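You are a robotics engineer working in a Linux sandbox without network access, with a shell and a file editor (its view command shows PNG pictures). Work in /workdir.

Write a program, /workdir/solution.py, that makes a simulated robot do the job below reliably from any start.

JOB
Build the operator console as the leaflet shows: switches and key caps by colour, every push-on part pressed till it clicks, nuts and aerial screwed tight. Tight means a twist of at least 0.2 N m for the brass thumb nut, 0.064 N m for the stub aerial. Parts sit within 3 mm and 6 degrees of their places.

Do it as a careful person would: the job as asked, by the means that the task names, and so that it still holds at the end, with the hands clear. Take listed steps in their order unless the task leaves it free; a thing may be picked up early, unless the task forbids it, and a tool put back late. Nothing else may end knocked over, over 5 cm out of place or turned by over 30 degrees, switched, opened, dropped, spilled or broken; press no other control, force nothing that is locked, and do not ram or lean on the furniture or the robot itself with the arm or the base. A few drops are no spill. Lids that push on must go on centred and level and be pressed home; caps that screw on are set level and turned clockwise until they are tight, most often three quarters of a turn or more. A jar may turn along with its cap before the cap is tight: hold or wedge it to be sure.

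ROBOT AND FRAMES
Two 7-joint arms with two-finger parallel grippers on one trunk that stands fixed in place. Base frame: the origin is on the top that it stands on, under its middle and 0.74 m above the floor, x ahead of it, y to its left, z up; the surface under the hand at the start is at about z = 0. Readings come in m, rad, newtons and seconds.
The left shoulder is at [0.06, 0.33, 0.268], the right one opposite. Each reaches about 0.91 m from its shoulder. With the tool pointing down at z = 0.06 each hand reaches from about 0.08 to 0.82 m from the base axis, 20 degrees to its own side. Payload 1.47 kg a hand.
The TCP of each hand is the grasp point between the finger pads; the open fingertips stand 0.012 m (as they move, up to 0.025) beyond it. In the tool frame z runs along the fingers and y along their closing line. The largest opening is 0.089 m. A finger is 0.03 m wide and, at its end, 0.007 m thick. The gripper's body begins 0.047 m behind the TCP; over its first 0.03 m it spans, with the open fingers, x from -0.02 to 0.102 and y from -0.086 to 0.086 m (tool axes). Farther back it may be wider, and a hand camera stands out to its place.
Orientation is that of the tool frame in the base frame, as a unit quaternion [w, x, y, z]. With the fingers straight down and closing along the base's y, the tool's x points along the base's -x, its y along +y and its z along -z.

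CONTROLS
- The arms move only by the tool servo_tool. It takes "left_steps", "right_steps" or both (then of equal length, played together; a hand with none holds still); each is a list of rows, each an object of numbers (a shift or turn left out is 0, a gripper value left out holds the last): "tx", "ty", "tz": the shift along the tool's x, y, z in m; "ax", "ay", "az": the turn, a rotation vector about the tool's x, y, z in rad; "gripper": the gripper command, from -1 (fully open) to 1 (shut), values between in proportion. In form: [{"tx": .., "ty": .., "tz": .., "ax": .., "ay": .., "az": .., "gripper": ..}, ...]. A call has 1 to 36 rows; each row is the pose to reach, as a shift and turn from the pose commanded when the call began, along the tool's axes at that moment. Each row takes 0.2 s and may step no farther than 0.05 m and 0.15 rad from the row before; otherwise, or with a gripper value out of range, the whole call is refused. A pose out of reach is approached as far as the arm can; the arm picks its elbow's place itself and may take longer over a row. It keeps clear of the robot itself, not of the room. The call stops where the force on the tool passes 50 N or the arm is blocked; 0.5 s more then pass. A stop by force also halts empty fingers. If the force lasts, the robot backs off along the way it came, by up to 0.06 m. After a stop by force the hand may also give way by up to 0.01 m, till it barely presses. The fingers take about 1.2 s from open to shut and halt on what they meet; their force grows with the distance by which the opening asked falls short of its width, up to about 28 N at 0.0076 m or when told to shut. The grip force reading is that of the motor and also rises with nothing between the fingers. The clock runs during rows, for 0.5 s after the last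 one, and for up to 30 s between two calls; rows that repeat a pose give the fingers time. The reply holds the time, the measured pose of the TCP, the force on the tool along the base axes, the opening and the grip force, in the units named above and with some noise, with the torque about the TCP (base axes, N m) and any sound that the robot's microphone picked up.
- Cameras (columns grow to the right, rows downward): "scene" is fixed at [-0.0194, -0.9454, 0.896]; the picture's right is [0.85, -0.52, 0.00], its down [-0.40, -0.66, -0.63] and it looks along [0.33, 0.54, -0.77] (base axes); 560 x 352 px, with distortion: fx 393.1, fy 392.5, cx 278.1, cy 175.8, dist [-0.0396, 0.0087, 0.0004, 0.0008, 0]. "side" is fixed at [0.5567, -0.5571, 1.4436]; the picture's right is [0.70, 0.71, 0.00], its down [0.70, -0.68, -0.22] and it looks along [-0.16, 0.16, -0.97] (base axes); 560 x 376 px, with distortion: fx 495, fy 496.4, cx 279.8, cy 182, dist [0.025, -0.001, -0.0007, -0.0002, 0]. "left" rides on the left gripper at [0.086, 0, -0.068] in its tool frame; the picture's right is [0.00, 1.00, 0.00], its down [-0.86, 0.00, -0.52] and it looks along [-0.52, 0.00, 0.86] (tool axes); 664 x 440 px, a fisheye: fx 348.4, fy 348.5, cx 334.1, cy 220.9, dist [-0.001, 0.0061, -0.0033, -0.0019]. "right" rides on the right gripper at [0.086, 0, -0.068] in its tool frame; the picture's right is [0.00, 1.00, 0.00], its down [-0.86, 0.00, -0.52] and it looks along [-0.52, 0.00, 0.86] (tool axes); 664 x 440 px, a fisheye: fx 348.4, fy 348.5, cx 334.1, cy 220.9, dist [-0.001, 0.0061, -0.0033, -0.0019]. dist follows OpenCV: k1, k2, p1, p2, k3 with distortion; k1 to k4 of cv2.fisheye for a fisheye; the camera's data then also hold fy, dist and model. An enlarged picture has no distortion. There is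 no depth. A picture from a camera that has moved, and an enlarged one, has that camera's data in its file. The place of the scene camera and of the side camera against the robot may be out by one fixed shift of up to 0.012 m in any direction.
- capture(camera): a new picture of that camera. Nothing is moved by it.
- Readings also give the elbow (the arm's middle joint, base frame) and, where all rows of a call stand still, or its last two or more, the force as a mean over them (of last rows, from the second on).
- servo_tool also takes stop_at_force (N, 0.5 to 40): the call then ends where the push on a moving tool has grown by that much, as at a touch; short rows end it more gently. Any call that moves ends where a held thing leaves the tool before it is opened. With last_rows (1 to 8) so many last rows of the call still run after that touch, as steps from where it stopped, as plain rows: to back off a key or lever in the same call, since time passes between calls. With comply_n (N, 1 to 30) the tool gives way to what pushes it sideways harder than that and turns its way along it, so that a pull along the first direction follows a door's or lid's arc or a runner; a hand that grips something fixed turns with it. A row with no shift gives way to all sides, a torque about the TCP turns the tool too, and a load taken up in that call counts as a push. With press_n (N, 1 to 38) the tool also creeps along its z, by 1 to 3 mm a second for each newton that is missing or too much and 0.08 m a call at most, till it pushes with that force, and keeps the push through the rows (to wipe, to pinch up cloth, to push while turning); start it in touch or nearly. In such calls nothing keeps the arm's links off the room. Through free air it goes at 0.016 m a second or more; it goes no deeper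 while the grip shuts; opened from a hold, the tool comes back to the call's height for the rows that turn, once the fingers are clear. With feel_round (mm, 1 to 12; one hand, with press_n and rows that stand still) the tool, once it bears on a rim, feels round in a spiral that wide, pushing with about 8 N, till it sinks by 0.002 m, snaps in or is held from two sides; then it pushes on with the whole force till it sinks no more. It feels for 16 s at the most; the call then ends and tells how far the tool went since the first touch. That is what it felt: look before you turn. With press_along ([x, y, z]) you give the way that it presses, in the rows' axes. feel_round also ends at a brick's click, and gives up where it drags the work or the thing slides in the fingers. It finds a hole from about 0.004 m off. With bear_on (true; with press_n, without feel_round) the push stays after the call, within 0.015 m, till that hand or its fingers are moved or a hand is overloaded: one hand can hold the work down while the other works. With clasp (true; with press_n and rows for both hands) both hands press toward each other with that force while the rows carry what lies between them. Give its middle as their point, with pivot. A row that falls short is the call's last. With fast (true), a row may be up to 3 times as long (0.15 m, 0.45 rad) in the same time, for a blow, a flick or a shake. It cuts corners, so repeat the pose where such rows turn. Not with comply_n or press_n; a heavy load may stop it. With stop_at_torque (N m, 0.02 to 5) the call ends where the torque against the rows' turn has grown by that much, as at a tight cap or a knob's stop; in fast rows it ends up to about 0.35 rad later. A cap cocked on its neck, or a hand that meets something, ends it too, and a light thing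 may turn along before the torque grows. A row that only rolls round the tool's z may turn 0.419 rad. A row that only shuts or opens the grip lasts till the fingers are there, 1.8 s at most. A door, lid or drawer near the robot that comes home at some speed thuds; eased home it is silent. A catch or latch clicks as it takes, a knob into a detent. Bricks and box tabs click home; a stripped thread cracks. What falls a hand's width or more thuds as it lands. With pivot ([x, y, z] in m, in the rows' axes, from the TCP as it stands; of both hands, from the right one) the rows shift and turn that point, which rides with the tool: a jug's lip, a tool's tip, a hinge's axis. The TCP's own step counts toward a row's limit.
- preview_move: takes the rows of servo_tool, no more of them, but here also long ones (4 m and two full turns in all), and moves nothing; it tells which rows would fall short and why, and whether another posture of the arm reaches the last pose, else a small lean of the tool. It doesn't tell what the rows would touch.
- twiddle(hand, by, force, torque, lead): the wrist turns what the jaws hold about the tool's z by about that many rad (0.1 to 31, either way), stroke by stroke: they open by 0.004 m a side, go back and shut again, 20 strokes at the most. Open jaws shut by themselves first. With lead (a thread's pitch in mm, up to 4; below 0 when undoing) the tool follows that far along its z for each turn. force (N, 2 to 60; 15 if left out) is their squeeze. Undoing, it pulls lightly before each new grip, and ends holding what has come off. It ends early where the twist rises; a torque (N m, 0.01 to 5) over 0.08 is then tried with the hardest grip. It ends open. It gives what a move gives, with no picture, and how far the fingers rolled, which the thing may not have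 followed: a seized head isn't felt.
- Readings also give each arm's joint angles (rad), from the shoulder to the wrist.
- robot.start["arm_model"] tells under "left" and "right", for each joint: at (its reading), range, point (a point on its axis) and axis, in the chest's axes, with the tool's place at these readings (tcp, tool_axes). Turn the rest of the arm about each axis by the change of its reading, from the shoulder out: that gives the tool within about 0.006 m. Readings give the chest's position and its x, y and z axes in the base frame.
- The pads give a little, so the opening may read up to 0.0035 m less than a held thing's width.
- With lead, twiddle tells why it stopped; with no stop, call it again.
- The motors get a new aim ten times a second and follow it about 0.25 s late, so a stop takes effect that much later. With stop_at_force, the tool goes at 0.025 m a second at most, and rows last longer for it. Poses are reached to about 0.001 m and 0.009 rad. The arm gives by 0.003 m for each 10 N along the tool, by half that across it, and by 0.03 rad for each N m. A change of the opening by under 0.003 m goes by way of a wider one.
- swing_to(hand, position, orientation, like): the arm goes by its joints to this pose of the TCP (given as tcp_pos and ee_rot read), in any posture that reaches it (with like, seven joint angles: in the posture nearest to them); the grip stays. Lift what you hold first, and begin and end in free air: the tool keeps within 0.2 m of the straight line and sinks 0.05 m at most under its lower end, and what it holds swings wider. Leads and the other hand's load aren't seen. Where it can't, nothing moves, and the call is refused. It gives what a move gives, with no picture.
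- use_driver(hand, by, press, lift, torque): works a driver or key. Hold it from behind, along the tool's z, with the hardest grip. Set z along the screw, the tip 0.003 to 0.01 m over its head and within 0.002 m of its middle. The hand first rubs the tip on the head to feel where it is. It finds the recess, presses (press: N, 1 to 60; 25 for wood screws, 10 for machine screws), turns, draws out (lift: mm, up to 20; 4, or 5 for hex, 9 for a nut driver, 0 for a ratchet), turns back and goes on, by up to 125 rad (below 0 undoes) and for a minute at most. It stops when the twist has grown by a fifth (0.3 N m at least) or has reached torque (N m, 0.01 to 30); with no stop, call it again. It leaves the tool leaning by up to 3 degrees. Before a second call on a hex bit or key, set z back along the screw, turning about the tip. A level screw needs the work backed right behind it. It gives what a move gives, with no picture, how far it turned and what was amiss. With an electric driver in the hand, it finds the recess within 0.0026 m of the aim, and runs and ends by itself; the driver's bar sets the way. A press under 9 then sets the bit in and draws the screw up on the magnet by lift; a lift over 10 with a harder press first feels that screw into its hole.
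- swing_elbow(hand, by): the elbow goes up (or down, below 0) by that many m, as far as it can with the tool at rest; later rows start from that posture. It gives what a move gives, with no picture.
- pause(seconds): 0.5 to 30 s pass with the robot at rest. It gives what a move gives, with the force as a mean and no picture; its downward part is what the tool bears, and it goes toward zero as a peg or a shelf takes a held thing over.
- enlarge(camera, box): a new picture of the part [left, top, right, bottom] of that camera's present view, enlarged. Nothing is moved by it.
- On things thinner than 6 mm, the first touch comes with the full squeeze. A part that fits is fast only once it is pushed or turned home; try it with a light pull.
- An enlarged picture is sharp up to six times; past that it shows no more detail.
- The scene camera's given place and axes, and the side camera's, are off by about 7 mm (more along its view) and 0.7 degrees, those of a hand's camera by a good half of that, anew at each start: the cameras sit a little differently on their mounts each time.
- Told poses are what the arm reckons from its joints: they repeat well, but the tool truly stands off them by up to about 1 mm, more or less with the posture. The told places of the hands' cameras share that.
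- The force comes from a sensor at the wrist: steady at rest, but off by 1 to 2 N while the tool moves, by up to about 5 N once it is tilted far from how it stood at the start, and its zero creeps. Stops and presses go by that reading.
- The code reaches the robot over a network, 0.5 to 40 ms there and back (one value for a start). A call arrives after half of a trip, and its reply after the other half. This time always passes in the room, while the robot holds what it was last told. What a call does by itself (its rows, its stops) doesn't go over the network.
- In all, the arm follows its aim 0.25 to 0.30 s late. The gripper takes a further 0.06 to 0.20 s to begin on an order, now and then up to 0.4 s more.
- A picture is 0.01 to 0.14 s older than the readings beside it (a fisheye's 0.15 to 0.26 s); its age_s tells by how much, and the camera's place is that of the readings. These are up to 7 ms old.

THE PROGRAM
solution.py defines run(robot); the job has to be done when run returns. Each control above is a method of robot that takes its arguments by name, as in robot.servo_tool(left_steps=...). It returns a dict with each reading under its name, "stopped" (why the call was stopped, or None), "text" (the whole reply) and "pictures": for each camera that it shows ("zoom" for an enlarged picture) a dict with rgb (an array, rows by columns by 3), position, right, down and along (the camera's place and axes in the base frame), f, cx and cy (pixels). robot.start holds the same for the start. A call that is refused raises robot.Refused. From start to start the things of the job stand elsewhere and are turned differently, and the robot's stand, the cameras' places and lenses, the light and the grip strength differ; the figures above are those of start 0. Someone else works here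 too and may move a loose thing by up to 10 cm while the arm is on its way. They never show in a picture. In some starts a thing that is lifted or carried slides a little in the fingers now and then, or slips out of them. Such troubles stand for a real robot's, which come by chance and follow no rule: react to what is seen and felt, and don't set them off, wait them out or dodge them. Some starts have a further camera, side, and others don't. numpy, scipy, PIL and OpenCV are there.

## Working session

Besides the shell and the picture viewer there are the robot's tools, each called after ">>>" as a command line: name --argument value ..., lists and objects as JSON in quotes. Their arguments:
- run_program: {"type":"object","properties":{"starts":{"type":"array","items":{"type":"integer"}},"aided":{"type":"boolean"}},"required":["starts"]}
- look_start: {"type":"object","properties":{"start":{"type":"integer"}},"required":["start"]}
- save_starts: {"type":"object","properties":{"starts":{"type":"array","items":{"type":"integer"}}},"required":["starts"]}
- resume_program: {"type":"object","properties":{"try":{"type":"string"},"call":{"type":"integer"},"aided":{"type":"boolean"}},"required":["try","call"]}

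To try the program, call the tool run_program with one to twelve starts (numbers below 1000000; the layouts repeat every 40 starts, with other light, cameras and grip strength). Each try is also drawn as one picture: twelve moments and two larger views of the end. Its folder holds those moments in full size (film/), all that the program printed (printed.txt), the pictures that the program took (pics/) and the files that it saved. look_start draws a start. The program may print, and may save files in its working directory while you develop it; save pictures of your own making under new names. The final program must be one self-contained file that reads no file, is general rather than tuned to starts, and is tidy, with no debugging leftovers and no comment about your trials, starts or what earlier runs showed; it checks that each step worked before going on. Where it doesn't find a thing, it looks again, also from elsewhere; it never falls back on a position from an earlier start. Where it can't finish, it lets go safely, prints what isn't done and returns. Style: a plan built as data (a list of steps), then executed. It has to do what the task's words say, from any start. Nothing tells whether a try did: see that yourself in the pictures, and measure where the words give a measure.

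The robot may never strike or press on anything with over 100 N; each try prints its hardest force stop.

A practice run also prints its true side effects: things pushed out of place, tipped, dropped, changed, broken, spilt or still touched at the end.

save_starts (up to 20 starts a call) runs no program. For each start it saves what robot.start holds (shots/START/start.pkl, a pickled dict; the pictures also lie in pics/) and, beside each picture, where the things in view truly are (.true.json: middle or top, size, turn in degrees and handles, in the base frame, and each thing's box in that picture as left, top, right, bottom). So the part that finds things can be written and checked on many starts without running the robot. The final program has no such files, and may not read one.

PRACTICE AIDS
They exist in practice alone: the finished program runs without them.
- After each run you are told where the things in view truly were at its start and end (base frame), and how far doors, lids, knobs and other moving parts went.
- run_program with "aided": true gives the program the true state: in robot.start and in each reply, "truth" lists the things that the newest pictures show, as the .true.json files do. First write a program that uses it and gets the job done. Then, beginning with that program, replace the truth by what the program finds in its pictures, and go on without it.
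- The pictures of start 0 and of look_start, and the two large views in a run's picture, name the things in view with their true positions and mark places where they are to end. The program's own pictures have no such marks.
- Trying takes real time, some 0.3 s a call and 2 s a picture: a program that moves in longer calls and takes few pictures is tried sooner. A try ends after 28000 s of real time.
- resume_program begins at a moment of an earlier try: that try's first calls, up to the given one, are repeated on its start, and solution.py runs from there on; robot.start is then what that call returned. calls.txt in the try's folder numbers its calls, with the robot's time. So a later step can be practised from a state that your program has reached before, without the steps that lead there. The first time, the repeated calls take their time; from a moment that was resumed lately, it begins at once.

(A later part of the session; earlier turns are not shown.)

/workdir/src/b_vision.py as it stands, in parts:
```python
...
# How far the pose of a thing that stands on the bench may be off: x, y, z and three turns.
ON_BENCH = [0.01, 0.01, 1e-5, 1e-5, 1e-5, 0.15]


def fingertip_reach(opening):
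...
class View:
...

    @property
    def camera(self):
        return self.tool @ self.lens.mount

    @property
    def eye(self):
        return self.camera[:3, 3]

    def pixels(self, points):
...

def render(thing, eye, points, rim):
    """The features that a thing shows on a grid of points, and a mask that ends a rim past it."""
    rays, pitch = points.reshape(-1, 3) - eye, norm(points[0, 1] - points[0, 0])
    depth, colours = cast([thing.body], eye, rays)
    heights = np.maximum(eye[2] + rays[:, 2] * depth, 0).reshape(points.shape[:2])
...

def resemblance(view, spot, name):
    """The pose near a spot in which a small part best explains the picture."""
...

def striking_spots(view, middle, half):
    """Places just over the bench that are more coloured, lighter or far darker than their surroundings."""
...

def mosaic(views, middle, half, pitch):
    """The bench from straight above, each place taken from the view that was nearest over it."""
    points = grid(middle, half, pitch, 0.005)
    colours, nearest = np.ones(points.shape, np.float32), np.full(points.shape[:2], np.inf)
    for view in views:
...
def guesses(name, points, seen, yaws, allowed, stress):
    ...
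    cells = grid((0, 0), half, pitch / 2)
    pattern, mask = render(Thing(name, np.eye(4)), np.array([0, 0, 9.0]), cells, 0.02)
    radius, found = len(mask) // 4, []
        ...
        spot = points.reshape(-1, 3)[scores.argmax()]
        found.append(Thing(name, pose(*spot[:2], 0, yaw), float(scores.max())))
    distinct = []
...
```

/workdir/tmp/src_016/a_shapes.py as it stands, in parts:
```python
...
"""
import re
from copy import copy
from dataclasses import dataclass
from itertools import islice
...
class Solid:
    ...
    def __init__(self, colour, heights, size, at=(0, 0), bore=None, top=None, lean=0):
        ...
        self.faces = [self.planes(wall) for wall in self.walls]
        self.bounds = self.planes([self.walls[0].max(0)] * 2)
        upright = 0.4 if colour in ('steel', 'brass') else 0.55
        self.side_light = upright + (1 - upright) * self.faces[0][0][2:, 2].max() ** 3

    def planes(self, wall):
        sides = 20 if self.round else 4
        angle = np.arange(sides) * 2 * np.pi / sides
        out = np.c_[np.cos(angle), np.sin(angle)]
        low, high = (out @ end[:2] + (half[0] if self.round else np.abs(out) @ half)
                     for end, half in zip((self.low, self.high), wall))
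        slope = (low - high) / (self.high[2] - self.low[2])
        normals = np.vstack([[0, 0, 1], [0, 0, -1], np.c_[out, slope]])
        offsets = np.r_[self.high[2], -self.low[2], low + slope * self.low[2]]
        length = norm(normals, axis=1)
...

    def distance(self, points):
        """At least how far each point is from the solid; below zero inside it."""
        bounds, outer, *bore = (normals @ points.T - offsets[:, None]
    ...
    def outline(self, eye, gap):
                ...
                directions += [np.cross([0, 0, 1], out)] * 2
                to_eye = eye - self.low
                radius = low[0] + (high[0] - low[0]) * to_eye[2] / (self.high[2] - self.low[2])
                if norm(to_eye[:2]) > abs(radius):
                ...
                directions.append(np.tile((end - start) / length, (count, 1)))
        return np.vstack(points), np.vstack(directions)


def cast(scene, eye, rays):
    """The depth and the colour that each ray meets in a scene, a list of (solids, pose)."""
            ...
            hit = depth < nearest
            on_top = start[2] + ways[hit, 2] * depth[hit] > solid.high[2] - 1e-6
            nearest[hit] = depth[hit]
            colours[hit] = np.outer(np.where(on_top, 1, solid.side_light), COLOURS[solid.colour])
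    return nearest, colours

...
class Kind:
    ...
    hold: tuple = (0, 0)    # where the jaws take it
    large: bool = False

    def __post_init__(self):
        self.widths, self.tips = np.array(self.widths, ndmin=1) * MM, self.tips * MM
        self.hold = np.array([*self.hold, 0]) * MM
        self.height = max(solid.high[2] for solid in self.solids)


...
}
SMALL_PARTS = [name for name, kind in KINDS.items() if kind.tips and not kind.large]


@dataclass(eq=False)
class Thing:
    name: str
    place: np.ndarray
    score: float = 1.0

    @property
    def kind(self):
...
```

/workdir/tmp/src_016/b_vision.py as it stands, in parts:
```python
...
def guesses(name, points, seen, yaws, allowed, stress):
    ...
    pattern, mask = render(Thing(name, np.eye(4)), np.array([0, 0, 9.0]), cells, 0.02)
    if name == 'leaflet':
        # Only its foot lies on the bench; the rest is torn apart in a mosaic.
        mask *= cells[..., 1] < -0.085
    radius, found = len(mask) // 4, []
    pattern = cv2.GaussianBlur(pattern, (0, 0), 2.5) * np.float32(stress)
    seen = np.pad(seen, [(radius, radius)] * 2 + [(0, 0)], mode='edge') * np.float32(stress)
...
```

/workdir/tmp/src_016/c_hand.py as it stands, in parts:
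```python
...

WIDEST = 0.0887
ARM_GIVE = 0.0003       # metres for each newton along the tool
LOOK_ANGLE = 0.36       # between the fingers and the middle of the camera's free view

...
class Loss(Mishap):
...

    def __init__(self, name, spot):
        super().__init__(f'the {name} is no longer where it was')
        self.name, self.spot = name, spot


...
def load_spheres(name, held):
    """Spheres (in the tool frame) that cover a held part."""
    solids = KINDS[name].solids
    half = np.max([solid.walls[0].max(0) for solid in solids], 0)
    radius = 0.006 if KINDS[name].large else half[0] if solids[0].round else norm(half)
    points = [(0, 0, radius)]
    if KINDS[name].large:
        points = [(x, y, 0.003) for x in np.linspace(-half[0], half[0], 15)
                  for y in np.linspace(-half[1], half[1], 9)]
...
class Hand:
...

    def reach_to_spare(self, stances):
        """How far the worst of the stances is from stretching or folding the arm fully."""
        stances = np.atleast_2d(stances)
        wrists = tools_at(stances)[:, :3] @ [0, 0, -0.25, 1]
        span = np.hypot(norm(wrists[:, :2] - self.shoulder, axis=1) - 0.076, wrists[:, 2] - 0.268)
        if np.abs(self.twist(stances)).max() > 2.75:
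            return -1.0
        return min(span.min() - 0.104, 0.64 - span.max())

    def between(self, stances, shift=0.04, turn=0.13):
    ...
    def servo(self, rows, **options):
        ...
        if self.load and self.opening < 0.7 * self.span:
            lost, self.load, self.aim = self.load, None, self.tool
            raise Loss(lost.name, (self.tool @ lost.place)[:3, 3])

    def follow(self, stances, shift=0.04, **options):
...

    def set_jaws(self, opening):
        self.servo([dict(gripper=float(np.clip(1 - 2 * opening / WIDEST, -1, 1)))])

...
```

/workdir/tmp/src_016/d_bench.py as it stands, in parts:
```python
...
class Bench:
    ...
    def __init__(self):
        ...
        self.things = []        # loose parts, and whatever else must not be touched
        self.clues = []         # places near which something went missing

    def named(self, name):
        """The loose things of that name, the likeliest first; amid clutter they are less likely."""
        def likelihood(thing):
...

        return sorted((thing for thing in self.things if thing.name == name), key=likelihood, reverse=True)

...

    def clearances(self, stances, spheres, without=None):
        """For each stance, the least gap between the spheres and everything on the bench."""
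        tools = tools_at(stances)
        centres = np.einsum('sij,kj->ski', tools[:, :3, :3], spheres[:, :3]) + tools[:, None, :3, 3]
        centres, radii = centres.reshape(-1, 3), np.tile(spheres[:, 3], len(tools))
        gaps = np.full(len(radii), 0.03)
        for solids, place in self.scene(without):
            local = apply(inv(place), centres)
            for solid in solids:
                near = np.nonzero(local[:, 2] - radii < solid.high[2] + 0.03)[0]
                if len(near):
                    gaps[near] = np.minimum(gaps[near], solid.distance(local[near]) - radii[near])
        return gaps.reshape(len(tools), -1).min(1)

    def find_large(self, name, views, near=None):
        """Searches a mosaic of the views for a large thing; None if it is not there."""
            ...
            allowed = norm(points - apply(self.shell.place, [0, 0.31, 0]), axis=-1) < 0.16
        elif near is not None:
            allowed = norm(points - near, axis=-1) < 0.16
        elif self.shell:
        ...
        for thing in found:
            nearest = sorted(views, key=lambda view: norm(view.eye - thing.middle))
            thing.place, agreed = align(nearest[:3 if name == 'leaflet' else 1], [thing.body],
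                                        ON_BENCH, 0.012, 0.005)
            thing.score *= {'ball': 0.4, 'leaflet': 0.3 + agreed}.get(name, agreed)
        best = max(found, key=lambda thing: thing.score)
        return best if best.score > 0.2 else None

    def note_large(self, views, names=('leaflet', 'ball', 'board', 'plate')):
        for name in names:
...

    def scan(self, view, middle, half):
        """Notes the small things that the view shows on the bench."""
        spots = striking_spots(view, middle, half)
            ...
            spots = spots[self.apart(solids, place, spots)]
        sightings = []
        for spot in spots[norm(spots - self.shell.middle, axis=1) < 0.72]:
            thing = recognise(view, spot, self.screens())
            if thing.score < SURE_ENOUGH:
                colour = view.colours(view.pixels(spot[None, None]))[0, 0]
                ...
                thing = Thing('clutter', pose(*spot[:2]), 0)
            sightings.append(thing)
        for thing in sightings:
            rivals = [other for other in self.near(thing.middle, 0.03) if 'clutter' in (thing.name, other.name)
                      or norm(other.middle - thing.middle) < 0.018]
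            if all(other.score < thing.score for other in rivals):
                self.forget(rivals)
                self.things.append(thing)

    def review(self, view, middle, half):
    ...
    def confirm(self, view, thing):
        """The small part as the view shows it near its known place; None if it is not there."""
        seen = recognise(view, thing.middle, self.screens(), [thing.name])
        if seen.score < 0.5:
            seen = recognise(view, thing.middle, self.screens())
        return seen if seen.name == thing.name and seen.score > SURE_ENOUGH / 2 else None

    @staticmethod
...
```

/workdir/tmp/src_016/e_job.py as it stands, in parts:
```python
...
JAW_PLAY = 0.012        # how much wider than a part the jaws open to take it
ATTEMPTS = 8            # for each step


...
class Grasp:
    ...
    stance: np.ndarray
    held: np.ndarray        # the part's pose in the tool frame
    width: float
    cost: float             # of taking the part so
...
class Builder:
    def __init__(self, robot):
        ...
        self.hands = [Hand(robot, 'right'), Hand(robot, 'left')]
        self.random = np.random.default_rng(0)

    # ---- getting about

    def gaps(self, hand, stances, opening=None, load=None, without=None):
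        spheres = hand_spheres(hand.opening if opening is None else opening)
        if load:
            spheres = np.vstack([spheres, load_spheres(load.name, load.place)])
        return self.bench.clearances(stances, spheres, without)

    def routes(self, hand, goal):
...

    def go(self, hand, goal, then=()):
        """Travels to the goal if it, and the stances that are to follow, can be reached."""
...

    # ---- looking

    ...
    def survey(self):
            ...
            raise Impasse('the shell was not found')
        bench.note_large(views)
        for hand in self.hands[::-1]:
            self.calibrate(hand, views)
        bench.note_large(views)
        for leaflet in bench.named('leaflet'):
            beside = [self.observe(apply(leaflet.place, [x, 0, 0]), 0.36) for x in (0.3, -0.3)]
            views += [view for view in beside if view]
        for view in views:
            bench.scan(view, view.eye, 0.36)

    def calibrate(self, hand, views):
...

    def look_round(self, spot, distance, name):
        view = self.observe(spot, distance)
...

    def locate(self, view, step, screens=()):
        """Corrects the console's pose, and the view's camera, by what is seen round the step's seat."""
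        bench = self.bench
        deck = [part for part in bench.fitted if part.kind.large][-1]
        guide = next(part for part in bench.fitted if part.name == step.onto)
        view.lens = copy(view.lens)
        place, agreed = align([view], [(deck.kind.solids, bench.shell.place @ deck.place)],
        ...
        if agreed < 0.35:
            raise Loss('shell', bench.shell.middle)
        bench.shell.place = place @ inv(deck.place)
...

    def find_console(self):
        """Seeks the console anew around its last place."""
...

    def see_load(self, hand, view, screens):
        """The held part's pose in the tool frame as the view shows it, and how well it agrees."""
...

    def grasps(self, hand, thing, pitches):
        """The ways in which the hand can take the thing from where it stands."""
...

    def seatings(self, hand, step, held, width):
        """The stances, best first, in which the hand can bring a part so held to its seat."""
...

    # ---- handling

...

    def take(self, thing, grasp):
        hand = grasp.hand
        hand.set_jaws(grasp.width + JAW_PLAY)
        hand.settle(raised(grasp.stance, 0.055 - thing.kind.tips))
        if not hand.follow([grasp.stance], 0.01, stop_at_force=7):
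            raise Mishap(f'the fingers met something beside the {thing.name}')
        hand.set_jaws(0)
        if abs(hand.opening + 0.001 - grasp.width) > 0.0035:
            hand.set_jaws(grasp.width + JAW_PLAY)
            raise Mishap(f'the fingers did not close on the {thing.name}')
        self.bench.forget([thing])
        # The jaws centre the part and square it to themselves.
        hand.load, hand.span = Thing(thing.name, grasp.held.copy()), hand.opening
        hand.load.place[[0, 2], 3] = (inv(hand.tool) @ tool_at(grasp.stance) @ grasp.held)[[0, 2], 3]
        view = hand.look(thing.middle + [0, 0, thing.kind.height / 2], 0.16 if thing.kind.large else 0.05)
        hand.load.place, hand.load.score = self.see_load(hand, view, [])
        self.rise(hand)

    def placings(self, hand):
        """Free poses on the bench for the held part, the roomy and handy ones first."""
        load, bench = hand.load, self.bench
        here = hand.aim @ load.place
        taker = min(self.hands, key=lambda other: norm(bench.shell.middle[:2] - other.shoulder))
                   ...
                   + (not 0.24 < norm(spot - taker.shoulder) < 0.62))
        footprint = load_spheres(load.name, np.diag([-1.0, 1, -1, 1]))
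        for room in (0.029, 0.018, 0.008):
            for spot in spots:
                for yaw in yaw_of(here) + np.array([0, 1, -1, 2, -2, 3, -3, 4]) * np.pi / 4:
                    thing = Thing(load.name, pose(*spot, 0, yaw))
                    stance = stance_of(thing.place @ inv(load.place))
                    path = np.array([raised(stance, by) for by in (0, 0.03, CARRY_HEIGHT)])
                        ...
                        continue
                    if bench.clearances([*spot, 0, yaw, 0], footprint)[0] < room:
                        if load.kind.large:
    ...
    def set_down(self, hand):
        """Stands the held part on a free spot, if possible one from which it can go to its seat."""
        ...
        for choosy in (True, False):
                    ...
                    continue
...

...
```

```bash
cd /workdir; python3 - <<'E'
def sub(path, pairs):
    s=open(path).read()
    for a,b in pairs:
        assert s.count(a)==1,(path,s.count(a),a)
        s=s.replace(a,b)
    open(path,'w').write(s)

sub('src/a_shapes.py',[
("""        self.bounds = self.planes([self.walls[0].max(0)] * 2)
        upright = 0.4 if colour in ('steel', 'brass') else 0.55
        self.side_light = upright + (1 - upright) * self.faces[0][0][2:, 2].max() ** 3
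""","""        self.bounds = self.planes([self.walls[0].max(0)] * 2)
        self.frame, self.top = np.eye(4), self.high[2]

    def turned(self, frame):
        \"\"\"A copy of the solid in another attitude.\"\"\"
        other = copy(self)
        other.bounds, *other.faces = (
            (normals @ frame[:3, :3].T, offsets - normals @ inv(frame)[:3, 3])
            for normals, offsets in [self.bounds, *self.faces])
        other.frame = frame
        other.top = other.outline(np.zeros(3), MM)[0][:, 2].max()
        return other
"""),
("""    def distance(self, points):
""","""    def shades(self, points):
        \"\"\"The colours of points on the solid, which are lighter where it faces up.\"\"\"
        normals, offsets = self.faces[0]
        upward = (normals[:, 2:] * (normals @ points.T - offsets[:, None] > -1e-6)).max(0)
        dim = 0.4 if self.colour in ('steel', 'brass') else 0.55
        return np.outer(dim + (1 - dim) * upward ** 3, COLOURS[self.colour])

    def distance(self, points):
"""),
("""                to_eye = eye - self.low
""","""                to_eye = apply(inv(self.frame), eye) - self.low
"""),
("""        return np.vstack(points), np.vstack(directions)


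def cast""","""        return apply(self.frame, np.vstack(points)), np.vstack(directions) @ self.frame[:3, :3].T


def cast"""),
("""            on_top = start[2] + ways[hit, 2] * depth[hit] > solid.high[2] - 1e-6
            nearest[hit] = depth[hit]
            colours[hit] = np.outer(np.where(on_top, 1, solid.side_light), COLOURS[solid.colour])
""","""            if hit.any():
                nearest[hit] = depth[hit]
                colours[hit] = solid.shades(start + ways[hit] * depth[hit, None])
"""),
("""    large: bool = False

""","""    large: bool = False
    tipped: str = ''        # what a toppled part becomes when it is tipped over towards its x

"""),
("""        self.height = max(solid.high[2] for solid in self.solids)
""","""        self.points = np.vstack([solid.outline(np.zeros(3), MM)[0] for solid in self.solids])
        self.size = np.ptp(self.points, axis=0)

    def toppled(self, quarters, tipped):
        \"\"\"The kind as it lies when it has fallen backwards by so many quarter turns.\"\"\"
        frame = nudge(np.array([0, 0, 0, 0, -quarters * QUARTER, 0]))
        points = apply(frame, self.points)
        size = np.ptp(points, axis=0)
        frame[:3, 3] = -points.min(0) - size * [0.5, 0.5, 0]
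        return Kind([solid.turned(frame) for solid in self.solids], self.turns if quarters == 2 else 1,
                    size[1::-1] / MM, size[2] / MM / 2 - 3, tipped=tipped)
"""),
("""SMALL_PARTS = [name for name, kind in KINDS.items() if kind.tips and not kind.large]
""","""SMALL_PARTS = [name for name, kind in KINDS.items() if kind.tips and not kind.large]
KINDS.update({f'lying {name}': KINDS[name].toppled(1, name) for name in SMALL_PARTS})
KINDS.update({f'upturned {name}': KINDS[name].toppled(2, f'lying {name}') for name in SMALL_PARTS})


def attitudes(part):
    return [part, f'lying {part}', f'upturned {part}']
"""),
("""    @property
    def body(self):
""","""    @property
    def part(self):
        \"\"\"Its name, whichever way up it is.\"\"\"
        return self.name.split(maxsplit=1)[1] if self.kind.tipped else self.name

    @property
    def body(self):
"""),
])

sub('src/b_vision.py',[
("""def render(thing, eye, points, rim):
    \"\"\"The features that a thing shows on a grid of points, and a mask that ends a rim past it.\"\"\"
""","""def render(scene, eye, points, rim):
    \"\"\"The features that a scene shows on a grid of points, and a mask that ends a rim past it.\"\"\"
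"""),
("depth, colours = cast([thing.body], eye, rays)","depth, colours = cast(scene, eye, rays)"),
("render(Thing(name, np.eye(4)), np.array","render([(KINDS[name].solids, np.eye(4))], np.array"),
])
s=open('src/b_vision.py').read()
a=s.index('def resemblance'); b=s.index('def striking_spots')
s=s[:a]+'''def resemblance(view, spot, name, slack=0.0):
    """The pose near a spot in which a small part best explains the picture."""
    kind, pitch, height = KINDS[name], 0.00125, spot[2] + 0.015
    half = kind.widths.max() / 2
    slack = round(max(slack, half + 0.005) / pitch)
    points = grid(spot, half + 0.02, pitch, height)
    wider = grid(spot, (len(points) // 2 + slack) * pitch, pitch, height)
    seen, best = features(view.colours(view.pixels(wider))), Thing(name, pose(*spot), 0)
    for yaw in np.arange(0, 2 * np.pi / kind.turns - 0.01, np.pi / 10) if kind.turns else [0]:
        scores = likeness(seen, *render([(kind.solids, pose(*spot, yaw))], view.eye, points, 0.007))
        if scores.max() > best.score:
            shift = (np.array(np.unravel_index(scores.argmax(), scores.shape)) - slack) * pitch
            best = Thing(name, pose(*shift) @ pose(*spot, yaw), float(scores.max()))
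        if scores.max() < 0.25 and kind.turns > 1:
            break
    return best


def recognise(view, spot, screens, names=SMALL_PARTS):
    """The small part whose colours and edges agree best with the picture near a spot."""
    found = sorted((resemblance(view, spot, name) for name in names), key=lambda t: -t.score)
    for rank, thing in enumerate(found):
        agreed = 0
        if rank < 3 and thing.score > max(0.27, found[0].score - 0.2):
            thing.place, agreed = align([view], [thing.body], ON_BENCH, 0.003, 0.0015, screens)
        thing.score *= agreed
    return max(found, key=lambda thing: thing.score)


def novelty(view, thing, scene):
    """How much of what the scene leaves unexplained in the picture is explained by the thing."""
    points = grid(thing.middle, 0.045, 0.00125, thing.middle[2] + 0.015)
    seen, mask = features(view.colours(view.pixels(points))), render([thing.body], view.eye, points, 0.007)[1]
    without, along = (max(likeness(seen, render(bodies, view.eye, points, 0)[0], mask).item(), 0)
                      for bodies in (scene, [*scene, thing.body]))
    return (along - without) / (1 - without)


'''+s[b:]
open('src/b_vision.py','w').write(s)

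sub('src/c_hand.py',[
("""    def __init__(self, name, spot):
        super().__init__(f'the {name} is no longer where it was')
        self.name, self.spot = name, spot
""","""    def __init__(self, thing):
        super().__init__(f'the {thing.part} is no longer where it was')
        self.thing = thing
"""),
("""    solids = KINDS[name].solids
    half = np.max([solid.walls[0].max(0) for solid in solids], 0)
    radius = 0.006 if KINDS[name].large else half[0] if solids[0].round else norm(half)
    points = [(0, 0, radius)]
    if KINDS[name].large:
""","""    kind = KINDS[name]
    half = kind.size[:2] / 2
    radius = 0.006 if kind.large else norm(half) if kind.turns else half[0]
    points = [(0, 0, radius)]
    if kind.large:
"""),
("""    @property
    def miss(self):
""","""    @property
    def contorted(self):
        \"\"\"Whether the upper arm has rolled too far for the elbow to be swung back.\"\"\"
        return abs(self.read('joint angles')[2]) > QUARTER

    @property
    def miss(self):
"""),
("""    def reach_to_spare(self, stances):
        \"\"\"How far the worst of the stances is from stretching or folding the arm fully.\"\"\"
        stances = np.atleast_2d(stances)
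        wrists = tools_at(stances)[:, :3] @ [0, 0, -0.25, 1]
        span = np.hypot(norm(wrists[:, :2] - self.shoulder, axis=1) - 0.076, wrists[:, 2] - 0.268)
        if np.abs(self.twist(stances)).max() > 2.75:
            return -1.0
        return min(span.min() - 0.104, 0.64 - span.max())
""","""    def wrists(self, tools):
        \"\"\"Where the forearm ends, from the shoulder, for each pose of the tool.\"\"\"
        heads = tools[:, :3] @ [0, 0, -0.25, 1] - [*self.shoulder, SHOULDER_HEIGHT]
        inward = np.cross(np.cross([0, 0, 1], heads), tools[:, :3, 2])
        return heads + 0.076 * inward / norm(inward, axis=1, keepdims=True)

    def reach_to_spare(self, stances):
        \"\"\"How far the worst of the stances is from stretching or folding the arm fully.\"\"\"
        span = norm(self.wrists(tools_at(stances)), axis=1)
        if np.abs(self.twist(np.atleast_2d(stances))).max() > 2.75:
            return -1.0
        return min(span.min() - 0.104, 0.64 - span.max())

    def spheres(self, stances, opening, load):
        \"\"\"For each stance the centres, and the radii, of spheres that cover forearm, hand and load.\"\"\"
        tools, local = tools_at(stances), hand_spheres(opening)
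        if load:
            local = np.vstack([local, load_spheres(load.name, load.place)])
        centres = np.einsum('sij,kj->ski', tools[:, :3, :3], local[:, :3]) + tools[:, None, :3, 3]
        wrists = self.wrists(tools)
        span = norm(wrists, axis=1, keepdims=True)
        along = (UPPER_ARM ** 2 - FOREARM ** 2 + span ** 2) / (2 * span)
        upward = [0, 0, 1] - wrists * wrists[:, 2:] / span ** 2
        upward *= np.sqrt(np.maximum(UPPER_ARM ** 2 - along ** 2, 0)) / norm(upward, axis=1, keepdims=True)
        forearms = np.linspace(wrists, wrists * along / span + upward, 7, axis=1)[:, :4]
        return (np.hstack([centres, forearms + [*self.shoulder, SHOULDER_HEIGHT]]),
                np.r_[local[:, 3], 0.055, 0.048, 0.048, 0.048])
"""),
("""ARM_GIVE = 0.0003 ""","""SHOULDER_HEIGHT, UPPER_ARM, FOREARM = 0.268, 0.298, 0.351
ARM_GIVE = 0.0003 """),
("""            lost, self.load, self.aim = self.load, None, self.tool
            raise Loss(lost.name, (self.tool @ lost.place)[:3, 3])
""","""            lost, self.aim = Thing(self.load.name, self.tool @ self.load.place), self.tool
            self.let_go(self.span - self.opening + 0.006)
            raise Loss(lost)
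"""),
("""    def set_jaws(self, opening):
""","""    def lift_elbow(self):
        \"\"\"Keeps the elbow from drifting out of the arm's usual posture.\"\"\"
        if abs(self.read('joint angles')[2]) > 0.4 and not self.contorted:
            with suppress(self.robot.Refused):
                self.reading = self.robot.swing_elbow(hand=self.name, by=0.3)
                self.aim = self.tool

    def set_jaws(self, opening):
"""),
])
sub('src/a_shapes.py',[("import re\n","import re\nfrom contextlib import suppress\n")])

sub('src/d_bench.py',[
("""        self.clues = []         # places near which something went missing
""",""),
("""    def named(self, name):
        \"\"\"The loose things of that name, the likeliest first; amid clutter they are less likely.\"\"\"""",
"""    def named(self, part):
        \"\"\"The sightings of a loose part, the likeliest first; amid clutter they are less likely.\"\"\""""),
("if thing.name == name), key=likelihood","if thing.part == part), key=likelihood"),
("""    def clearances(self, stances, spheres, without=None):
        \"\"\"For each stance, the least gap between the spheres and everything on the bench.\"\"\"
        tools = tools_at(stances)
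        centres = np.einsum('sij,kj->ski', tools[:, :3, :3], spheres[:, :3]) + tools[:, None, :3, 3]
        centres, radii = centres.reshape(-1, 3), np.tile(spheres[:, 3], len(tools))
        gaps = np.full(len(radii), 0.03)
        for solids, place in self.scene(without):
            local = apply(inv(place), centres)
            for solid in solids:
                near = np.nonzero(local[:, 2] - radii < solid.high[2] + 0.03)[0]
                if len(near):
                    gaps[near] = np.minimum(gaps[near], solid.distance(local[near]) - radii[near])
        return gaps.reshape(len(tools), -1).min(1)
""","""    def clearances(self, centres, radii, without=None):
        \"\"\"For each set of spheres, the least gap between them and everything on the bench.\"\"\"
        radii = np.broadcast_to(radii, centres.shape[:2])
        gaps = np.full(radii.shape, 0.03)
        for solids, place in self.scene(without):
            local = apply(inv(place), centres)
            for solid in solids:
                near = local[..., 2] - radii < solid.top + 0.03
                if near.any():
                    gaps[near] = np.minimum(gaps[near], solid.distance(local[near]) - radii[near])
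        return gaps.min(1)

    def floor_at(self, point):
        \"\"\"The spot of the console or bench on which something dropped over the point would land.\"\"\"
        depth, _ = cast(self.console(), np.r_[point[:2], 1], np.array([[0, 0, -1.0]]))
        return np.r_[point[:2], max(1 - depth[0], 0)]
"""),
("""        if name == 'leaflet':
            yaws = yaw_of(self.shell.place) + np.arange(-0.3, 0.3, 0.02)
            allowed = norm(points - apply(self.shell.place, [0, 0.31, 0]), axis=-1) < 0.16
        elif near is not None:
""","""        if near is not None:
"""),
("""            nearest = sorted(views, key=lambda view: norm(view.eye - thing.middle))
            thing.place, agreed = align(nearest[:3 if name == 'leaflet' else 1], [thing.body],
                                        ON_BENCH, 0.012, 0.005)
            thing.score *= {'ball': 0.4, 'leaflet': 0.3 + agreed}.get(name, agreed)
""","""            nearest = min(views, key=lambda view: norm(view.eye - thing.middle))
            thing.place, agreed = align([nearest], [thing.body], ON_BENCH, 0.012, 0.005)
            thing.score *= 0.4 if name == 'ball' else agreed
"""),
("names=('leaflet', 'ball', 'board', 'plate')","names=('ball', 'board', 'plate')"),
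("""    def scan(self, view, middle, half):
""","""    def note_leaflet(self, views):
        \"\"\"Finds the leaflet, which stands behind the shell in the arms' way.\"\"\"
        leaflet = Thing('leaflet', self.shell.place @ pose(0.02, 0.3))
        views = sorted(views, key=lambda view: norm(view.eye - leaflet.middle))[:4]
        leaflet.place = leaflet_pose(views, leaflet.place)
        leaflet.place, leaflet.score = align(views, [leaflet.body], ON_BENCH, 0.004, 0.005)
        self.forget(self.named('leaflet'))
        self.things.append(leaflet)
        return leaflet

    def note(self, thing):
        \"\"\"Takes a sighting in, unless a surer one claims the same spot.\"\"\"
        rivals = [other for other in self.near(thing.middle, 0.03) if 'clutter' in (thing.name, other.name)
                  or norm(other.middle - thing.middle) < 0.018]
        if all(other.score < thing.score for other in rivals):
            self.forget(rivals)
            self.things.append(thing)

    def scan(self, view, middle, half):
"""),
("""        sightings = []
        for spot in spots[norm(spots - self.shell.middle, axis=1) < 0.72]:
            thing = recognise(view, spot, self.screens())
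""","""        for spot in spots[norm(spots - self.shell.middle, axis=1) < 0.72]:
            thing = recognise(view, spot * [1, 1, 0], self.screens())
"""),
("""            sightings.append(thing)
        for thing in sightings:
            rivals = [other for other in self.near(thing.middle, 0.03) if 'clutter' in (thing.name, other.name)
                      or norm(other.middle - thing.middle) < 0.018]
            if all(other.score < thing.score for other in rivals):
                self.forget(rivals)
                self.things.append(thing)
""","""            self.note(thing)

    def comb(self, view, part, middle, half):
        \"\"\"Notes a stray part if the view shows it, any way up, on the bench or on the console.\"\"\"
        scene = [view.fingers, *self.console(),
                 *(thing.body for thing in self.things if thing.kind.large or thing.score > 0.45)]
        tiles = [self.floor_at(tile) for tile in grid(middle, half, 0.05).reshape(-1, 3)]
        found = [resemblance(view, tile, name, 0.03) for tile in tiles for name in attitudes(part)]
        sightings = []
        for thing in sorted(found, key=lambda thing: -thing.score)[:25]:
            thing = resemblance(view, self.floor_at(thing.middle), thing.name)
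            if view.sees(thing.middle[None], border=15)[0]:
                thing.place, agreed = align([view], [thing.body], ON_BENCH, 0.003, 0.0015, self.screens())
                thing.score = agreed * novelty(view, thing, scene)
                sightings.append(thing)
        trace('comb', *map(_d, sorted(sightings, key=lambda thing: -thing.score)[:6]), view=view, bodies=[t.body for t in sorted(sightings, key=lambda thing: -thing.score)[:1]])
        best = max(sightings, key=lambda thing: thing.score, default=None)
        if best and best.score > 0.2:
            self.note(best)
"""),
("""        seen = recognise(view, thing.middle, self.screens(), [thing.name])
        if seen.score < 0.5:
            seen = recognise(view, thing.middle, self.screens())
        return seen if seen.name == thing.name and seen.score > SURE_ENOUGH / 2 else None
""","""        names = attitudes(thing.part) if thing.stray else [thing.name]
        seen = recognise(view, thing.middle, self.screens(), names)
        if seen.score < 0.5 and not thing.stray:
            seen = recognise(view, thing.middle, self.screens())
        seen.stray = thing.stray
        return seen if seen.part == thing.part and seen.score > SURE_ENOUGH / 2 else None
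"""),
("""            self.note(best)
""","""            best.stray = True
            self.note(best)
"""),
])
sub('src/a_shapes.py',[("""    score: float = 1.0
""","""    score: float = 1.0
    stray: bool = False     # it has fallen or was tipped, so it may be any way up
""")])
E
```

```text
(no output)
```

```bash
cd /workdir; cat > dev/sub.py <<'E'
def sub(path, pairs):
    path='/workdir/'+path; s=open(path).read()
    for a,b in pairs:
        assert s.count(a)==1,(path,s.count(a),a)
        s=s.replace(a,b)
    open(path,'w').write(s)
def cut(path, start, end, new):
    path='/workdir/'+path; s=open(path).read()
    assert s.count(start)==1,(path,s.count(start),start)
    a=s.index(start); b=s.index(end,a+1) if end else len(s)
    open(path,'w').write(s[:a]+new+s[b:])
E
cd dev; python3 - <<'E'
from sub import *
J='src/e_job.py'
sub(J,[("ATTEMPTS = 8            # for each step\n","TIPPING_PITCH = 1.08    # at which a toppled part is put down\nATTEMPTS = 10           # for each step\n"),
("""    held: np.ndarray        # the part's pose in the tool frame
""","""    load: Thing             # the part as it is to be put down, with its pose in the tool frame
"""),
("""        self.random = np.random.default_rng(0)
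""","""        self.random = np.random.default_rng(0)
        self.failed_grasps = []
"""),
("""        spheres = hand_spheres(hand.opening if opening is None else opening)
        if load:
            spheres = np.vstack([spheres, load_spheres(load.name, load.place)])
        return self.bench.clearances(stances, spheres, without)
""","""        return self.bench.clearances(*hand.spheres(stances, opening or hand.opening, load), without)
"""),
])
cut(J,"    def go(self","    # ---- looking",'''    def travel(self, hand, goal, then=()):
        """Moves to the goal if it, and the stances that are to follow, can be reached."""
        self.rise(hand)
        for stances in islice(self.routes(hand, goal), 3):
            if hand.can_follow([*stances, *then]):
                hand.move(*stances)
                hand.lift_elbow()
                return True
        return False

    def park(self, hand):
        if not self.travel(hand, hand.rest):
            hand.follow([raised(hand.stance, hand.rest[2] - hand.stance[2])])
        if hand.contorted or not hand.resting:
            hand.swing(hand.rest)

    def go(self, hand, goal, then=()):
        """Travels to the goal, with the other hand out of the way and both arms in their usual posture."""
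        for each in sorted(self.hands, key=lambda each: each is hand):
            if each.contorted or not (each is hand or each.resting):
                self.park(each)
        return self.travel(hand, goal, then)

''')
sub(J,[("""        bench.note_large(views)
        for hand in self.hands[::-1]:
            self.calibrate(hand, views)
        bench.note_large(views)
        for leaflet in bench.named('leaflet'):
            beside = [self.observe(apply(leaflet.place, [x, 0, 0]), 0.36) for x in (0.3, -0.3)]
            views += [view for view in beside if view]
        for view in views:
            bench.scan(view, view.eye, 0.36)
""","""        for aside in (0.15, -0.15, 0):
            if bench.note_leaflet(views).score > 0.25:
                break
            views += filter(None, [self.observe(apply(bench.shell.place, [aside, 0.2, 0]), 0.42)])
        else:
            raise Impasse('the leaflet was not found')
        bench.note_large(views)
        for hand in self.hands[::-1]:
            self.calibrate(hand, views)
        bench.note_large(views)
        leaflet = bench.note_leaflet(views)
        views += filter(None, [self.observe(apply(leaflet.place, [x, 0, 0]), 0.36) for x in (0.3, -0.3)])
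        for view in views:
            bench.scan(view, view.eye, 0.36)
""")])
cut(J,"    def look_round(","    def locate(",'''    def seek(self, part, spots):
        """Looks at one spot after another till one more such part turns up."""
        bench, known = self.bench, len(self.bench.named(part))
        for spot in spots + self.random.normal(0, 0.015, np.shape(spots)):
            if view := self.observe(spot, 0.36):
                if KINDS[part].large:
                    bench.note_fallen(view, part)
                else:
                    bench.comb(view, part, spot, 0.15)
                    bench.scan(view, view.eye, 0.36)
            if len(bench.named(part)) > known:
                return True
        return False

    def find(self, part):
        """The likeliest such loose part; it is sought anew all over the bench if none is known."""
        spots = sorted(SURVEY, key=lambda spot: norm(spot - self.bench.shell.middle[:2]))
        if not self.bench.named(part) and not self.seek(part, np.vstack([spots, np.add(spots, (0.08, 0.15))])):
            raise Impasse(f'the {part} was not found')
        return self.bench.named(part)[0]

    def find_again(self, thing):
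        """Seeks a thing around the place where it went missing."""
        bench = self.bench
        if thing is not bench.shell:
            around = 0.13 * np.array([(0, 0), (-1, 1), (1, -1), (-1, -1), (1, 1)])
            self.seek(thing.part, thing.middle[:2] + around)
        elif view := self.observe(thing.middle, 0.42):
            if found := bench.find_large(bench.deck.name, [view], thing.middle, bench.deck.middle[2]):
                bench.shell.place = found.place @ inv(bench.deck.place)

    def measure(self, hand, thing):
        """Looks closely at the thing and its neighbours, and returns it as it stands now."""
        bench = self.bench
        view = hand.look(thing.middle, 0.16 if thing.kind.large else 0.075)
        if thing.kind.large:
            bench.forget([thing])
            place, agreed = align([view], [thing.body], ASKEW if thing.stray else ON_BENCH, 0.008, 0.003, bench.screens())
            if agreed > 0.55:
                bench.things.append(Thing(thing.name, place, agreed, thing.stray))
        else:
            bench.review(view, thing.middle, 0.085)
        for other in bench.named(thing.part):
            if norm(other.middle - thing.middle) < 0.025:
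                return other
        raise Loss(thing)

''')
sub(J,[("""        deck = [part for part in bench.fitted if part.kind.large][-1]
        guide = next(part for part in bench.fitted if part.name == step.onto)
""","""        deck, guide = bench.deck, next(part for part in bench.fitted if part.name == step.onto)
"""),
("raise Loss('shell', bench.shell.middle)","raise Loss(bench.shell)")])
cut(J,"    def find_console(","    def see_load","")
cut(J,"    def grasps(","    def seatings(",'''    def grasp(self, hand, thing, heading, pitch, aside, width):
        """The grasp that has the part so far aside from the fingers' middle; None if it cannot be had."""
        kind = thing.kind
        corner = (0.0048 if kind.large else 0.0025) + FINGER_HALF * abs(np.sin(pitch)) + aside * np.sin(pitch)
        tips = apply(thing.place, kind.hold) + [0, 0, max(kind.tips, corner)]
        stance = np.r_[tips - apply(tool_at([0, 0, 0, heading, pitch]), [aside, 0, fingertip_reach(width)]),
                       heading, pitch]
        path = np.array([raised(stance, by) for by in (0, 0.012, 0.03, 0.07)])
        spare = hand.reach_to_spare(path)
        if spare < 0 or (gap := self.gaps(hand, path, width + JAW_PLAY, without=thing).min()) < NARROW:
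            return None
        cost = 3 * max(0, 1 - gap / ROOMY) + max(0, 1 - spare / 0.04)
        cost += 0.15 * abs(hand.twist(stance)) + self.random.uniform(0, 0.2)
        cost += sum(1 + 2 * (abs(np.sin(other.stance[3] - heading)) < 0.4) for other in self.failed_grasps
                    if other.hand is hand and norm(other.stance[:2] - stance[:2]) < 0.02)
        place = pose(*thing.middle, yaw_of(thing.place) if kind.turns in (1, 2) else heading)
        return Grasp(hand, stance, Thing(thing.name, inv(tool_at(stance)) @ place, stray=thing.stray), width, cost)

    def grasps(self, hand, thing, pitches):
        """The ways in which the hand can take the thing from where it stands."""
        kind = thing.kind
        count = 2 * len(kind.widths) if kind.turns else 16
        for index in range(count):
            heading = yaw_of(thing.place) * bool(kind.turns) + index * 2 * np.pi / count
            for pitch in pitches:
                # A leaning finger takes the part nearer to its lower corner.
                aside = 0 if kind.large else -0.016 * pitch
                if grasp := self.grasp(hand, thing, heading, pitch, aside, kind.widths[index % len(kind.widths)]):
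                    grasp.cost += 2 * abs(pitch)
                    yield grasp

''')
cut(J,"    def seatings(","    # ---- handling",'''    def seatings(self, hand, step, load, width):
        """The stances, best first, in which the hand can bring a part so held to its seat."""
        options, count = [], load.kind.turns or 12
        for turn in np.arange(count) * 2 * np.pi / count:
            stance = stance_of(self.bench.shell.place @ step.place @ pose(0, 0, 0, turn) @ inv(load.place))
            path = np.array([raised(stance, by) for by in (0, 0.012, 0.03, 0.06)])
            spare = hand.reach_to_spare(path)
            if spare > 0 and (gap := self.gaps(hand, path, width + 0.006).min()) > 0:
                ease = abs(hand.twist(stance)) * (1 if step.fixing == 'screw' else 0.15)
                options.append((3 * max(0, 1 - gap / 0.006) + max(0, 1 - spare / 0.06) + ease, stance))
        return sorted(options, key=lambda option: option[0])

    def direct_grasps(self, hand, thing, step):
        """The grasps from which the part can go straight to its seat."""
        seatings = None
        for grasp in self.grasps(hand, thing, (0, 0.25, -0.25) if thing.kind.large else (0,)):
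            if seatings is None or thing.kind.turns in (1, 2):
                seatings = self.seatings(hand, step, grasp.load, grasp.width)
            if seatings:
                grasp.load.stray, grasp.seating = False, seatings[0][0] + 0.3 * hand.resting
                yield grasp

    def tipping_grasps(self, hand, thing):
        """The grasps of a toppled part from which it can be put down so that it falls a quarter turn on."""
        kind, count = thing.kind, thing.kind.turns or 16
        ahead = min(0.009, FINGER_HALF + 0.003 - kind.size[0] / 2)
        pitch = -min(0.3, (kind.tips - 0.0025) / (FINGER_HALF + ahead))
        tool = tool_at([0, 0, 0, 0, TIPPING_PITCH])
        corner = apply(tool, [-FINGER_HALF, 0, fingertip_reach(kind.widths[0])])
        for heading in yaw_of(thing.place) + np.arange(count) * 2 * np.pi / count:
            facing = Thing(thing.name, pose(*thing.middle, heading))
            if grasp := self.grasp(hand, thing, heading, pitch, -ahead, kind.widths[0]):
                points = apply(tool @ inv(tool_at(grasp.stance)) @ facing.place, kind.points)
                landing = pose(*points.mean(0)[:2], min(points[:, 2].min(), corner[2] - 0.002))
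                grasp.load = Thing(kind.tipped, inv(tool) @ landing, stray=True)
                yield grasp

    def onward_grasps(self, thing, step):
        """The grasps, best first, that bring the part to its seat or, if it is toppled, nearer to upright."""
        if abs(thing.middle[2]) > MM:
            return []
        options = [grasp for hand in self.hands for grasp in (
            self.tipping_grasps(hand, thing) if thing.kind.tipped else self.direct_grasps(hand, thing, step))]
        return sorted(options, key=lambda grasp: grasp.cost + grasp.seating)

    def any_grasps(self, thing):
        options = [grasp for hand in self.hands for grasp in self.grasps(hand, thing, (0, 0.25, -0.25, 0.5, -0.5))]
        return sorted(options, key=lambda grasp: grasp.cost)

''')
cut(J,"    def take(","    def placings(",'''    def take(self, thing, grasp):
        hand, load = grasp.hand, grasp.load
        hand.set_jaws(grasp.width + JAW_PLAY)
        hand.settle(raised(grasp.stance, 0.055 - thing.kind.tips))
        if not hand.follow([grasp.stance], 0.01, stop_at_force=7):
            self.failed_grasps.append(grasp)
            raise Mishap(f'the fingers met something beside the {thing.name}')
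        hand.set_jaws(0)
        if abs(hand.opening + 0.001 - grasp.width) > 0.0035:
            self.failed_grasps.append(grasp)
            hand.set_jaws(grasp.width + JAW_PLAY)
            raise Mishap(f'the fingers did not close on the {thing.name}')
        self.bench.forget([thing])
        # The jaws centre the part and square it to themselves.
        load.place[[0, 2], 3] = (inv(hand.tool) @ tool_at(grasp.stance) @ load.place)[[0, 2], 3]
        hand.load, hand.span = load, hand.opening
        if not load.stray:
            view = hand.look(thing.middle + [0, 0, thing.kind.size[2] / 2], 0.16 if thing.kind.large else 0.05)
            load.place, load.score = self.see_load(hand, view, [])
        self.rise(hand)

''')
sub(J,[("""                    thing = Thing(load.name, pose(*spot, 0, yaw))
""","""                    thing = Thing(load.name, pose(*spot, 0, yaw), stray=load.stray and not load.kind.large)
"""),
("""        footprint = load_spheres(load.name, np.diag([-1.0, 1, -1, 1]))
""","""        footprint = load_spheres(load.name, np.eye(4))
"""),
("""bench.clearances([*spot, 0, yaw, 0], footprint)[0] < room:""","""bench.clearances(apply(thing.place, footprint[None, :, :3]), footprint[:, 3])[0] < room:"""),
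("step.part == hand.load.name)","step.part == hand.load.part)"),
("for grasp in self.direct_grasps(thing, step)):","for grasp in self.onward_grasps(thing, step)):"),
("self.seatings(grasp.hand, step, grasp.held, grasp.width)","self.seatings(grasp.hand, step, grasp.load, grasp.width)"),
("self.seatings(hand, step, load.place, hand.span)","self.seatings(hand, step, load, hand.span)"),
("agreed < 0.6 * load.score","agreed < 0.4 * load.score"),
])
cut(J,"    def fetch(","    # ---- fitting",'''    def fetch(self, step):
        """Gets the step's part into a hand that can seat it, by way of the bench if need be."""
        for _ in range(6):
            thing, hand = self.find(step.part), None
            onward = self.onward_grasps(thing, step)
            if onward and (onward[0].cost < 2.5 or all(onward[0].cost < grasp.cost + 1 for grasp in self.any_grasps(thing))):
                if thing.kind.large:
                    # A large part in the hand hides its seat, so that is looked at beforehand.
                    self.inspect_seat(onward[0], step)
                hand = self.pick(thing, lambda thing: self.onward_grasps(thing, step))
                if hand and not hand.load.stray:
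                    return hand
            if hand := hand or self.pick(self.find(step.part), self.any_grasps):
                self.set_down(hand)
            else:
                self.make_room(self.find(step.part))
        raise Mishap(f'no good hold on the {step.part} was found')

''')
cut(J,"    def sits_right(","    def withdraw(",'''    def fit(self, hand, step):
        """Fits the held part, taking aim afresh if it does not go on."""
        for _ in range(3):
            stance = self.line_up(hand, step)
            done = self.lower(hand, step, stance)
            if done and step.fixing == 'click':
                self.press_home(hand, stance)
            hand.ease_off()
            if step.fixing == 'screw':
                done = done and self.screw_on(hand, step)
            elif done := hand.clicked if step.fixing == 'click' else done:
                hand.let_go(0.006)
            if done:
                return
            hand.move(raised(hand.stance, step.travel + 0.005), shift=0.004, stop_at_force=8)
        raise Mishap(f'the {step.part} did not go on')

    def shows_seated(self, view, step):
        bench, kind = self.bench, KINDS[step.part]
        if not kind.large:
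            with suppress(Loss):
                self.locate(view, step, [(kind.solids, bench.shell.place @ step.place)])
        seat = bench.shell.place @ step.place
        spread = [0.002, 0.002, 0.005, 0.02, 0.02, 0.02] if kind.large else [3e-4, 3e-4, 0.005, 1e-3, 1e-3, 0.02]
        place, agreed = align([view], [(kind.solids, seat)], spread, 0.005, 0.003 if kind.large else 0.001, bench.console())
        trace('after', agreed, step_of(inv(seat) @ place), view=view, bodies=[(kind.solids, place)])
        return agreed > 0.4 and norm(place[:3, 3] - seat[:3, 3]) < 0.003

    def check_seat(self, hand, step):
        """Backs away from the fitted part and sees, from two places if need be, that it has stayed."""
        part = Thing(step.part, self.bench.shell.place @ step.place)
        hand.follow([raised(hand.stance, 0.035)], 0.01)
        if not self.shows_seated(hand.look(part.middle + [0, 0, 0.01], 0.16 if part.kind.large else 0.065), step):
            view = self.observe(part.middle, 0.26)
            if view and not self.shows_seated(view, step):
                raise Loss(part)

    def carry_out(self, step):
        """Does one step of the plan, starting afresh from what is seen whenever it goes amiss."""
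        lost = None
        for _ in range(ATTEMPTS):
            try:
                for hand in self.hands:
                    if hand.load:
                        self.set_down(hand)
                if lost:
                    self.find_again(lost)
                    lost = None
                hand = self.fetch(step)
                self.fit(hand, step)
                self.check_seat(hand, step)
                self.bench.fitted.append(Thing(step.part, step.place))
                return
            except Mishap as mishap:
                print(f'{step.part}: {mishap}')
                trace('MISHAP', mishap)
                if isinstance(mishap, Loss):
                    lost = mishap.thing
        raise Impasse(f'the {step.part} could not be fitted')

''')
sub(J,[("""                say(f'press{force}', hand, stance)
        return hand.clicked
""","""                say(f'press{force}', hand, stance)
""")])
sub('src/c_hand.py',[("WIDEST = 0.0887\n","WIDEST = 0.0887\nFINGER_HALF = 0.0155    # half the width of a finger\n")])
sub('src/b_vision.py',[("ON_BENCH = [0.01, 0.01, 1e-5, 1e-5, 1e-5, 0.15]\n","ON_BENCH = [0.01, 0.01, 1e-5, 1e-5, 1e-5, 0.15]\nASKEW = [0.01, 0.01, 0.02, 0.15, 0.15, 0.15]\n"),
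("""def mosaic(views, middle, half, pitch):
    \"\"\"The bench from straight above, each place taken from the view that was nearest over it.\"\"\"
    points = grid(middle, half, pitch, 0.005)
""","""def mosaic(views, middle, half, pitch, height):
    \"\"\"The bench from straight above, each place taken from the view that was nearest over it.\"\"\"
    points = grid(middle, half, pitch, height)
"""),
("found.append(Thing(name, pose(*spot[:2], 0, yaw), float(scores.max())))","found.append(Thing(name, pose(*spot, yaw), float(scores.max())))"),
])
B='src/d_bench.py'
cut(B,"    def find_large(","    def note_leaflet(",'''    def find_large(self, name, views, near=None, height=0.0, spread=ON_BENCH):
        """Searches a mosaic of the views for a large thing; None if it is not there."""
        points, seen = mosaic(views, (0.38, -0.17), 0.8, 0.004, height + 0.005)
        points, seen = points[100:-100] - [0, 0, 0.005], seen[100:-100]
        yaws, allowed = np.arange(0, 2 * np.pi, 0.1) if KINDS[name].turns else [0], 1
        if near is not None:
            allowed = norm(points - near, axis=-1) < 0.16
        elif self.shell:
            allowed = norm(points - self.shell.middle, axis=-1) < 0.72
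        # Glare can make the board lighter than the bench, so it is sought by its hue.
        found = guesses(name, points, seen, yaws, allowed, (name != 'board', 1, 1))
        for thing in found:
            nearest = min(views, key=lambda view: norm(view.eye - thing.middle))
            thing.place, agreed = align([nearest], [thing.body], spread, 0.012, 0.005)
            thing.score *= 0.4 if name == 'ball' else agreed
        best = max(found, key=lambda thing: thing.score)
        return best if best.score > 0.2 else None

    def note_large(self, views):
        for name in ('ball', 'board', 'plate'):
            if thing := self.find_large(name, views):
                self.forget(self.named(name))
                self.things.append(thing)

    def note_fallen(self, view, name):
        """Notes a large part if the view shows it, be it flat on the bench or askew on something."""
        flat = self.find_large(name, [view])
        found = [flat, *(self.find_large(name, [view], None, height, ASKEW) for height in (0.01, 0.035))]
        trace('fallen', *[_d(t) + str(step_of(t.place)[2:5].round(3)) for t in found if t], view=view, bodies=[t.body for t in found if t])
        if best := max(filter(None, found), key=lambda thing: thing.score + 0.15 * (thing is flat), default=None):
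            best.stray = best is not flat
            self.things.append(best)

''')
sub(B,[("""    def named(self, part):
""","""    @property
    def deck(self):
        \"\"\"The uppermost large part of the console.\"\"\"
        return [part for part in self.fitted if part.kind.large][-1]

    def named(self, part):
"""),
("""        gaps = np.full(radii.shape, 0.03)
""","""        # The spheres of the arm, which are the large ones, keep well off the bench itself too.
        gaps = np.where(radii > 0.04, np.minimum(centres[..., 2] - radii - 0.02, 0.03), 0.03)
""")])
sub('src/z_debug.py',[("    _STATE.setdefault('snaps'","    _STATE['step'] = step\n    _STATE.setdefault('snaps'"),
("things=[(t.name, t.place, t.score) for","things=[(t.name, t.place, t.score, t.stray) for"),
("_d = lambda t: f'{t.name}({t.middle[0]:.3f},{t.middle[1]:.3f},","_d = lambda t: f'{t.name}({t.middle[0]:.3f},{t.middle[1]:.3f},{f\"z{t.middle[2]*1000:.0f},\" if abs(t.middle[2]) > .001 else \"\"}"),
("_wrap(Builder, 'go',","_wrap(Hand, 'swing', lambda s, r, *a: _STATE['b'].bench.shell and trace('swung', s.name))\n_wrap(Builder, 'go',"),
("""            if n == 'enlarge':""","""            if n == 'swing_elbow': _STATE['elbows'] = _STATE.get('elbows', 0) + 1; trace('elbow', k['hand'], np.round(_STATE['q'][k['hand']][1:3], 1), np.round(r[k['hand'] + '_joint angles'][1:3], 1), ((np.array(r[k['hand'] + '_tcp_pos']) - _STATE['p'][k['hand']]) * 1000).round(1), r['stopped'] or '')
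            if 'left_tcp_pos' in r: _STATE['q'] = {h: r[h + '_joint angles'] for h in ('left', 'right')}; _STATE['p'] = {h: np.array(r[h + '_tcp_pos']) for h in ('left', 'right')}
            if n == 'enlarge':"""),
("r = getattr(s._r, n)(**k); _STATE['t']","try: r = getattr(s._r, n)(**k)\n            except s.Refused as e: trace('REFUSED', n, str(e)[:200]); raise\n            _STATE['t']"),
("w=self.opening, hand=self.name,","w=self.opening, world=_world(), hand=self.name,"),
("_look = Hand.look\n","def _world():\n    b = _STATE['b'].bench\n    return b.shell and (b.shell.place.copy(), [(t.name, t.place.copy(), t.score, t.stray) for t in b.things], [(t.name, t.place) for t in b.fitted])\n_look = Hand.look\n"),
])
E
cd /workdir; dev/build.sh; python3 -m pyflakes solution.py 2>/dev/null | head; python3 --version
```

```text
built 1764
Python 3.13.15
```

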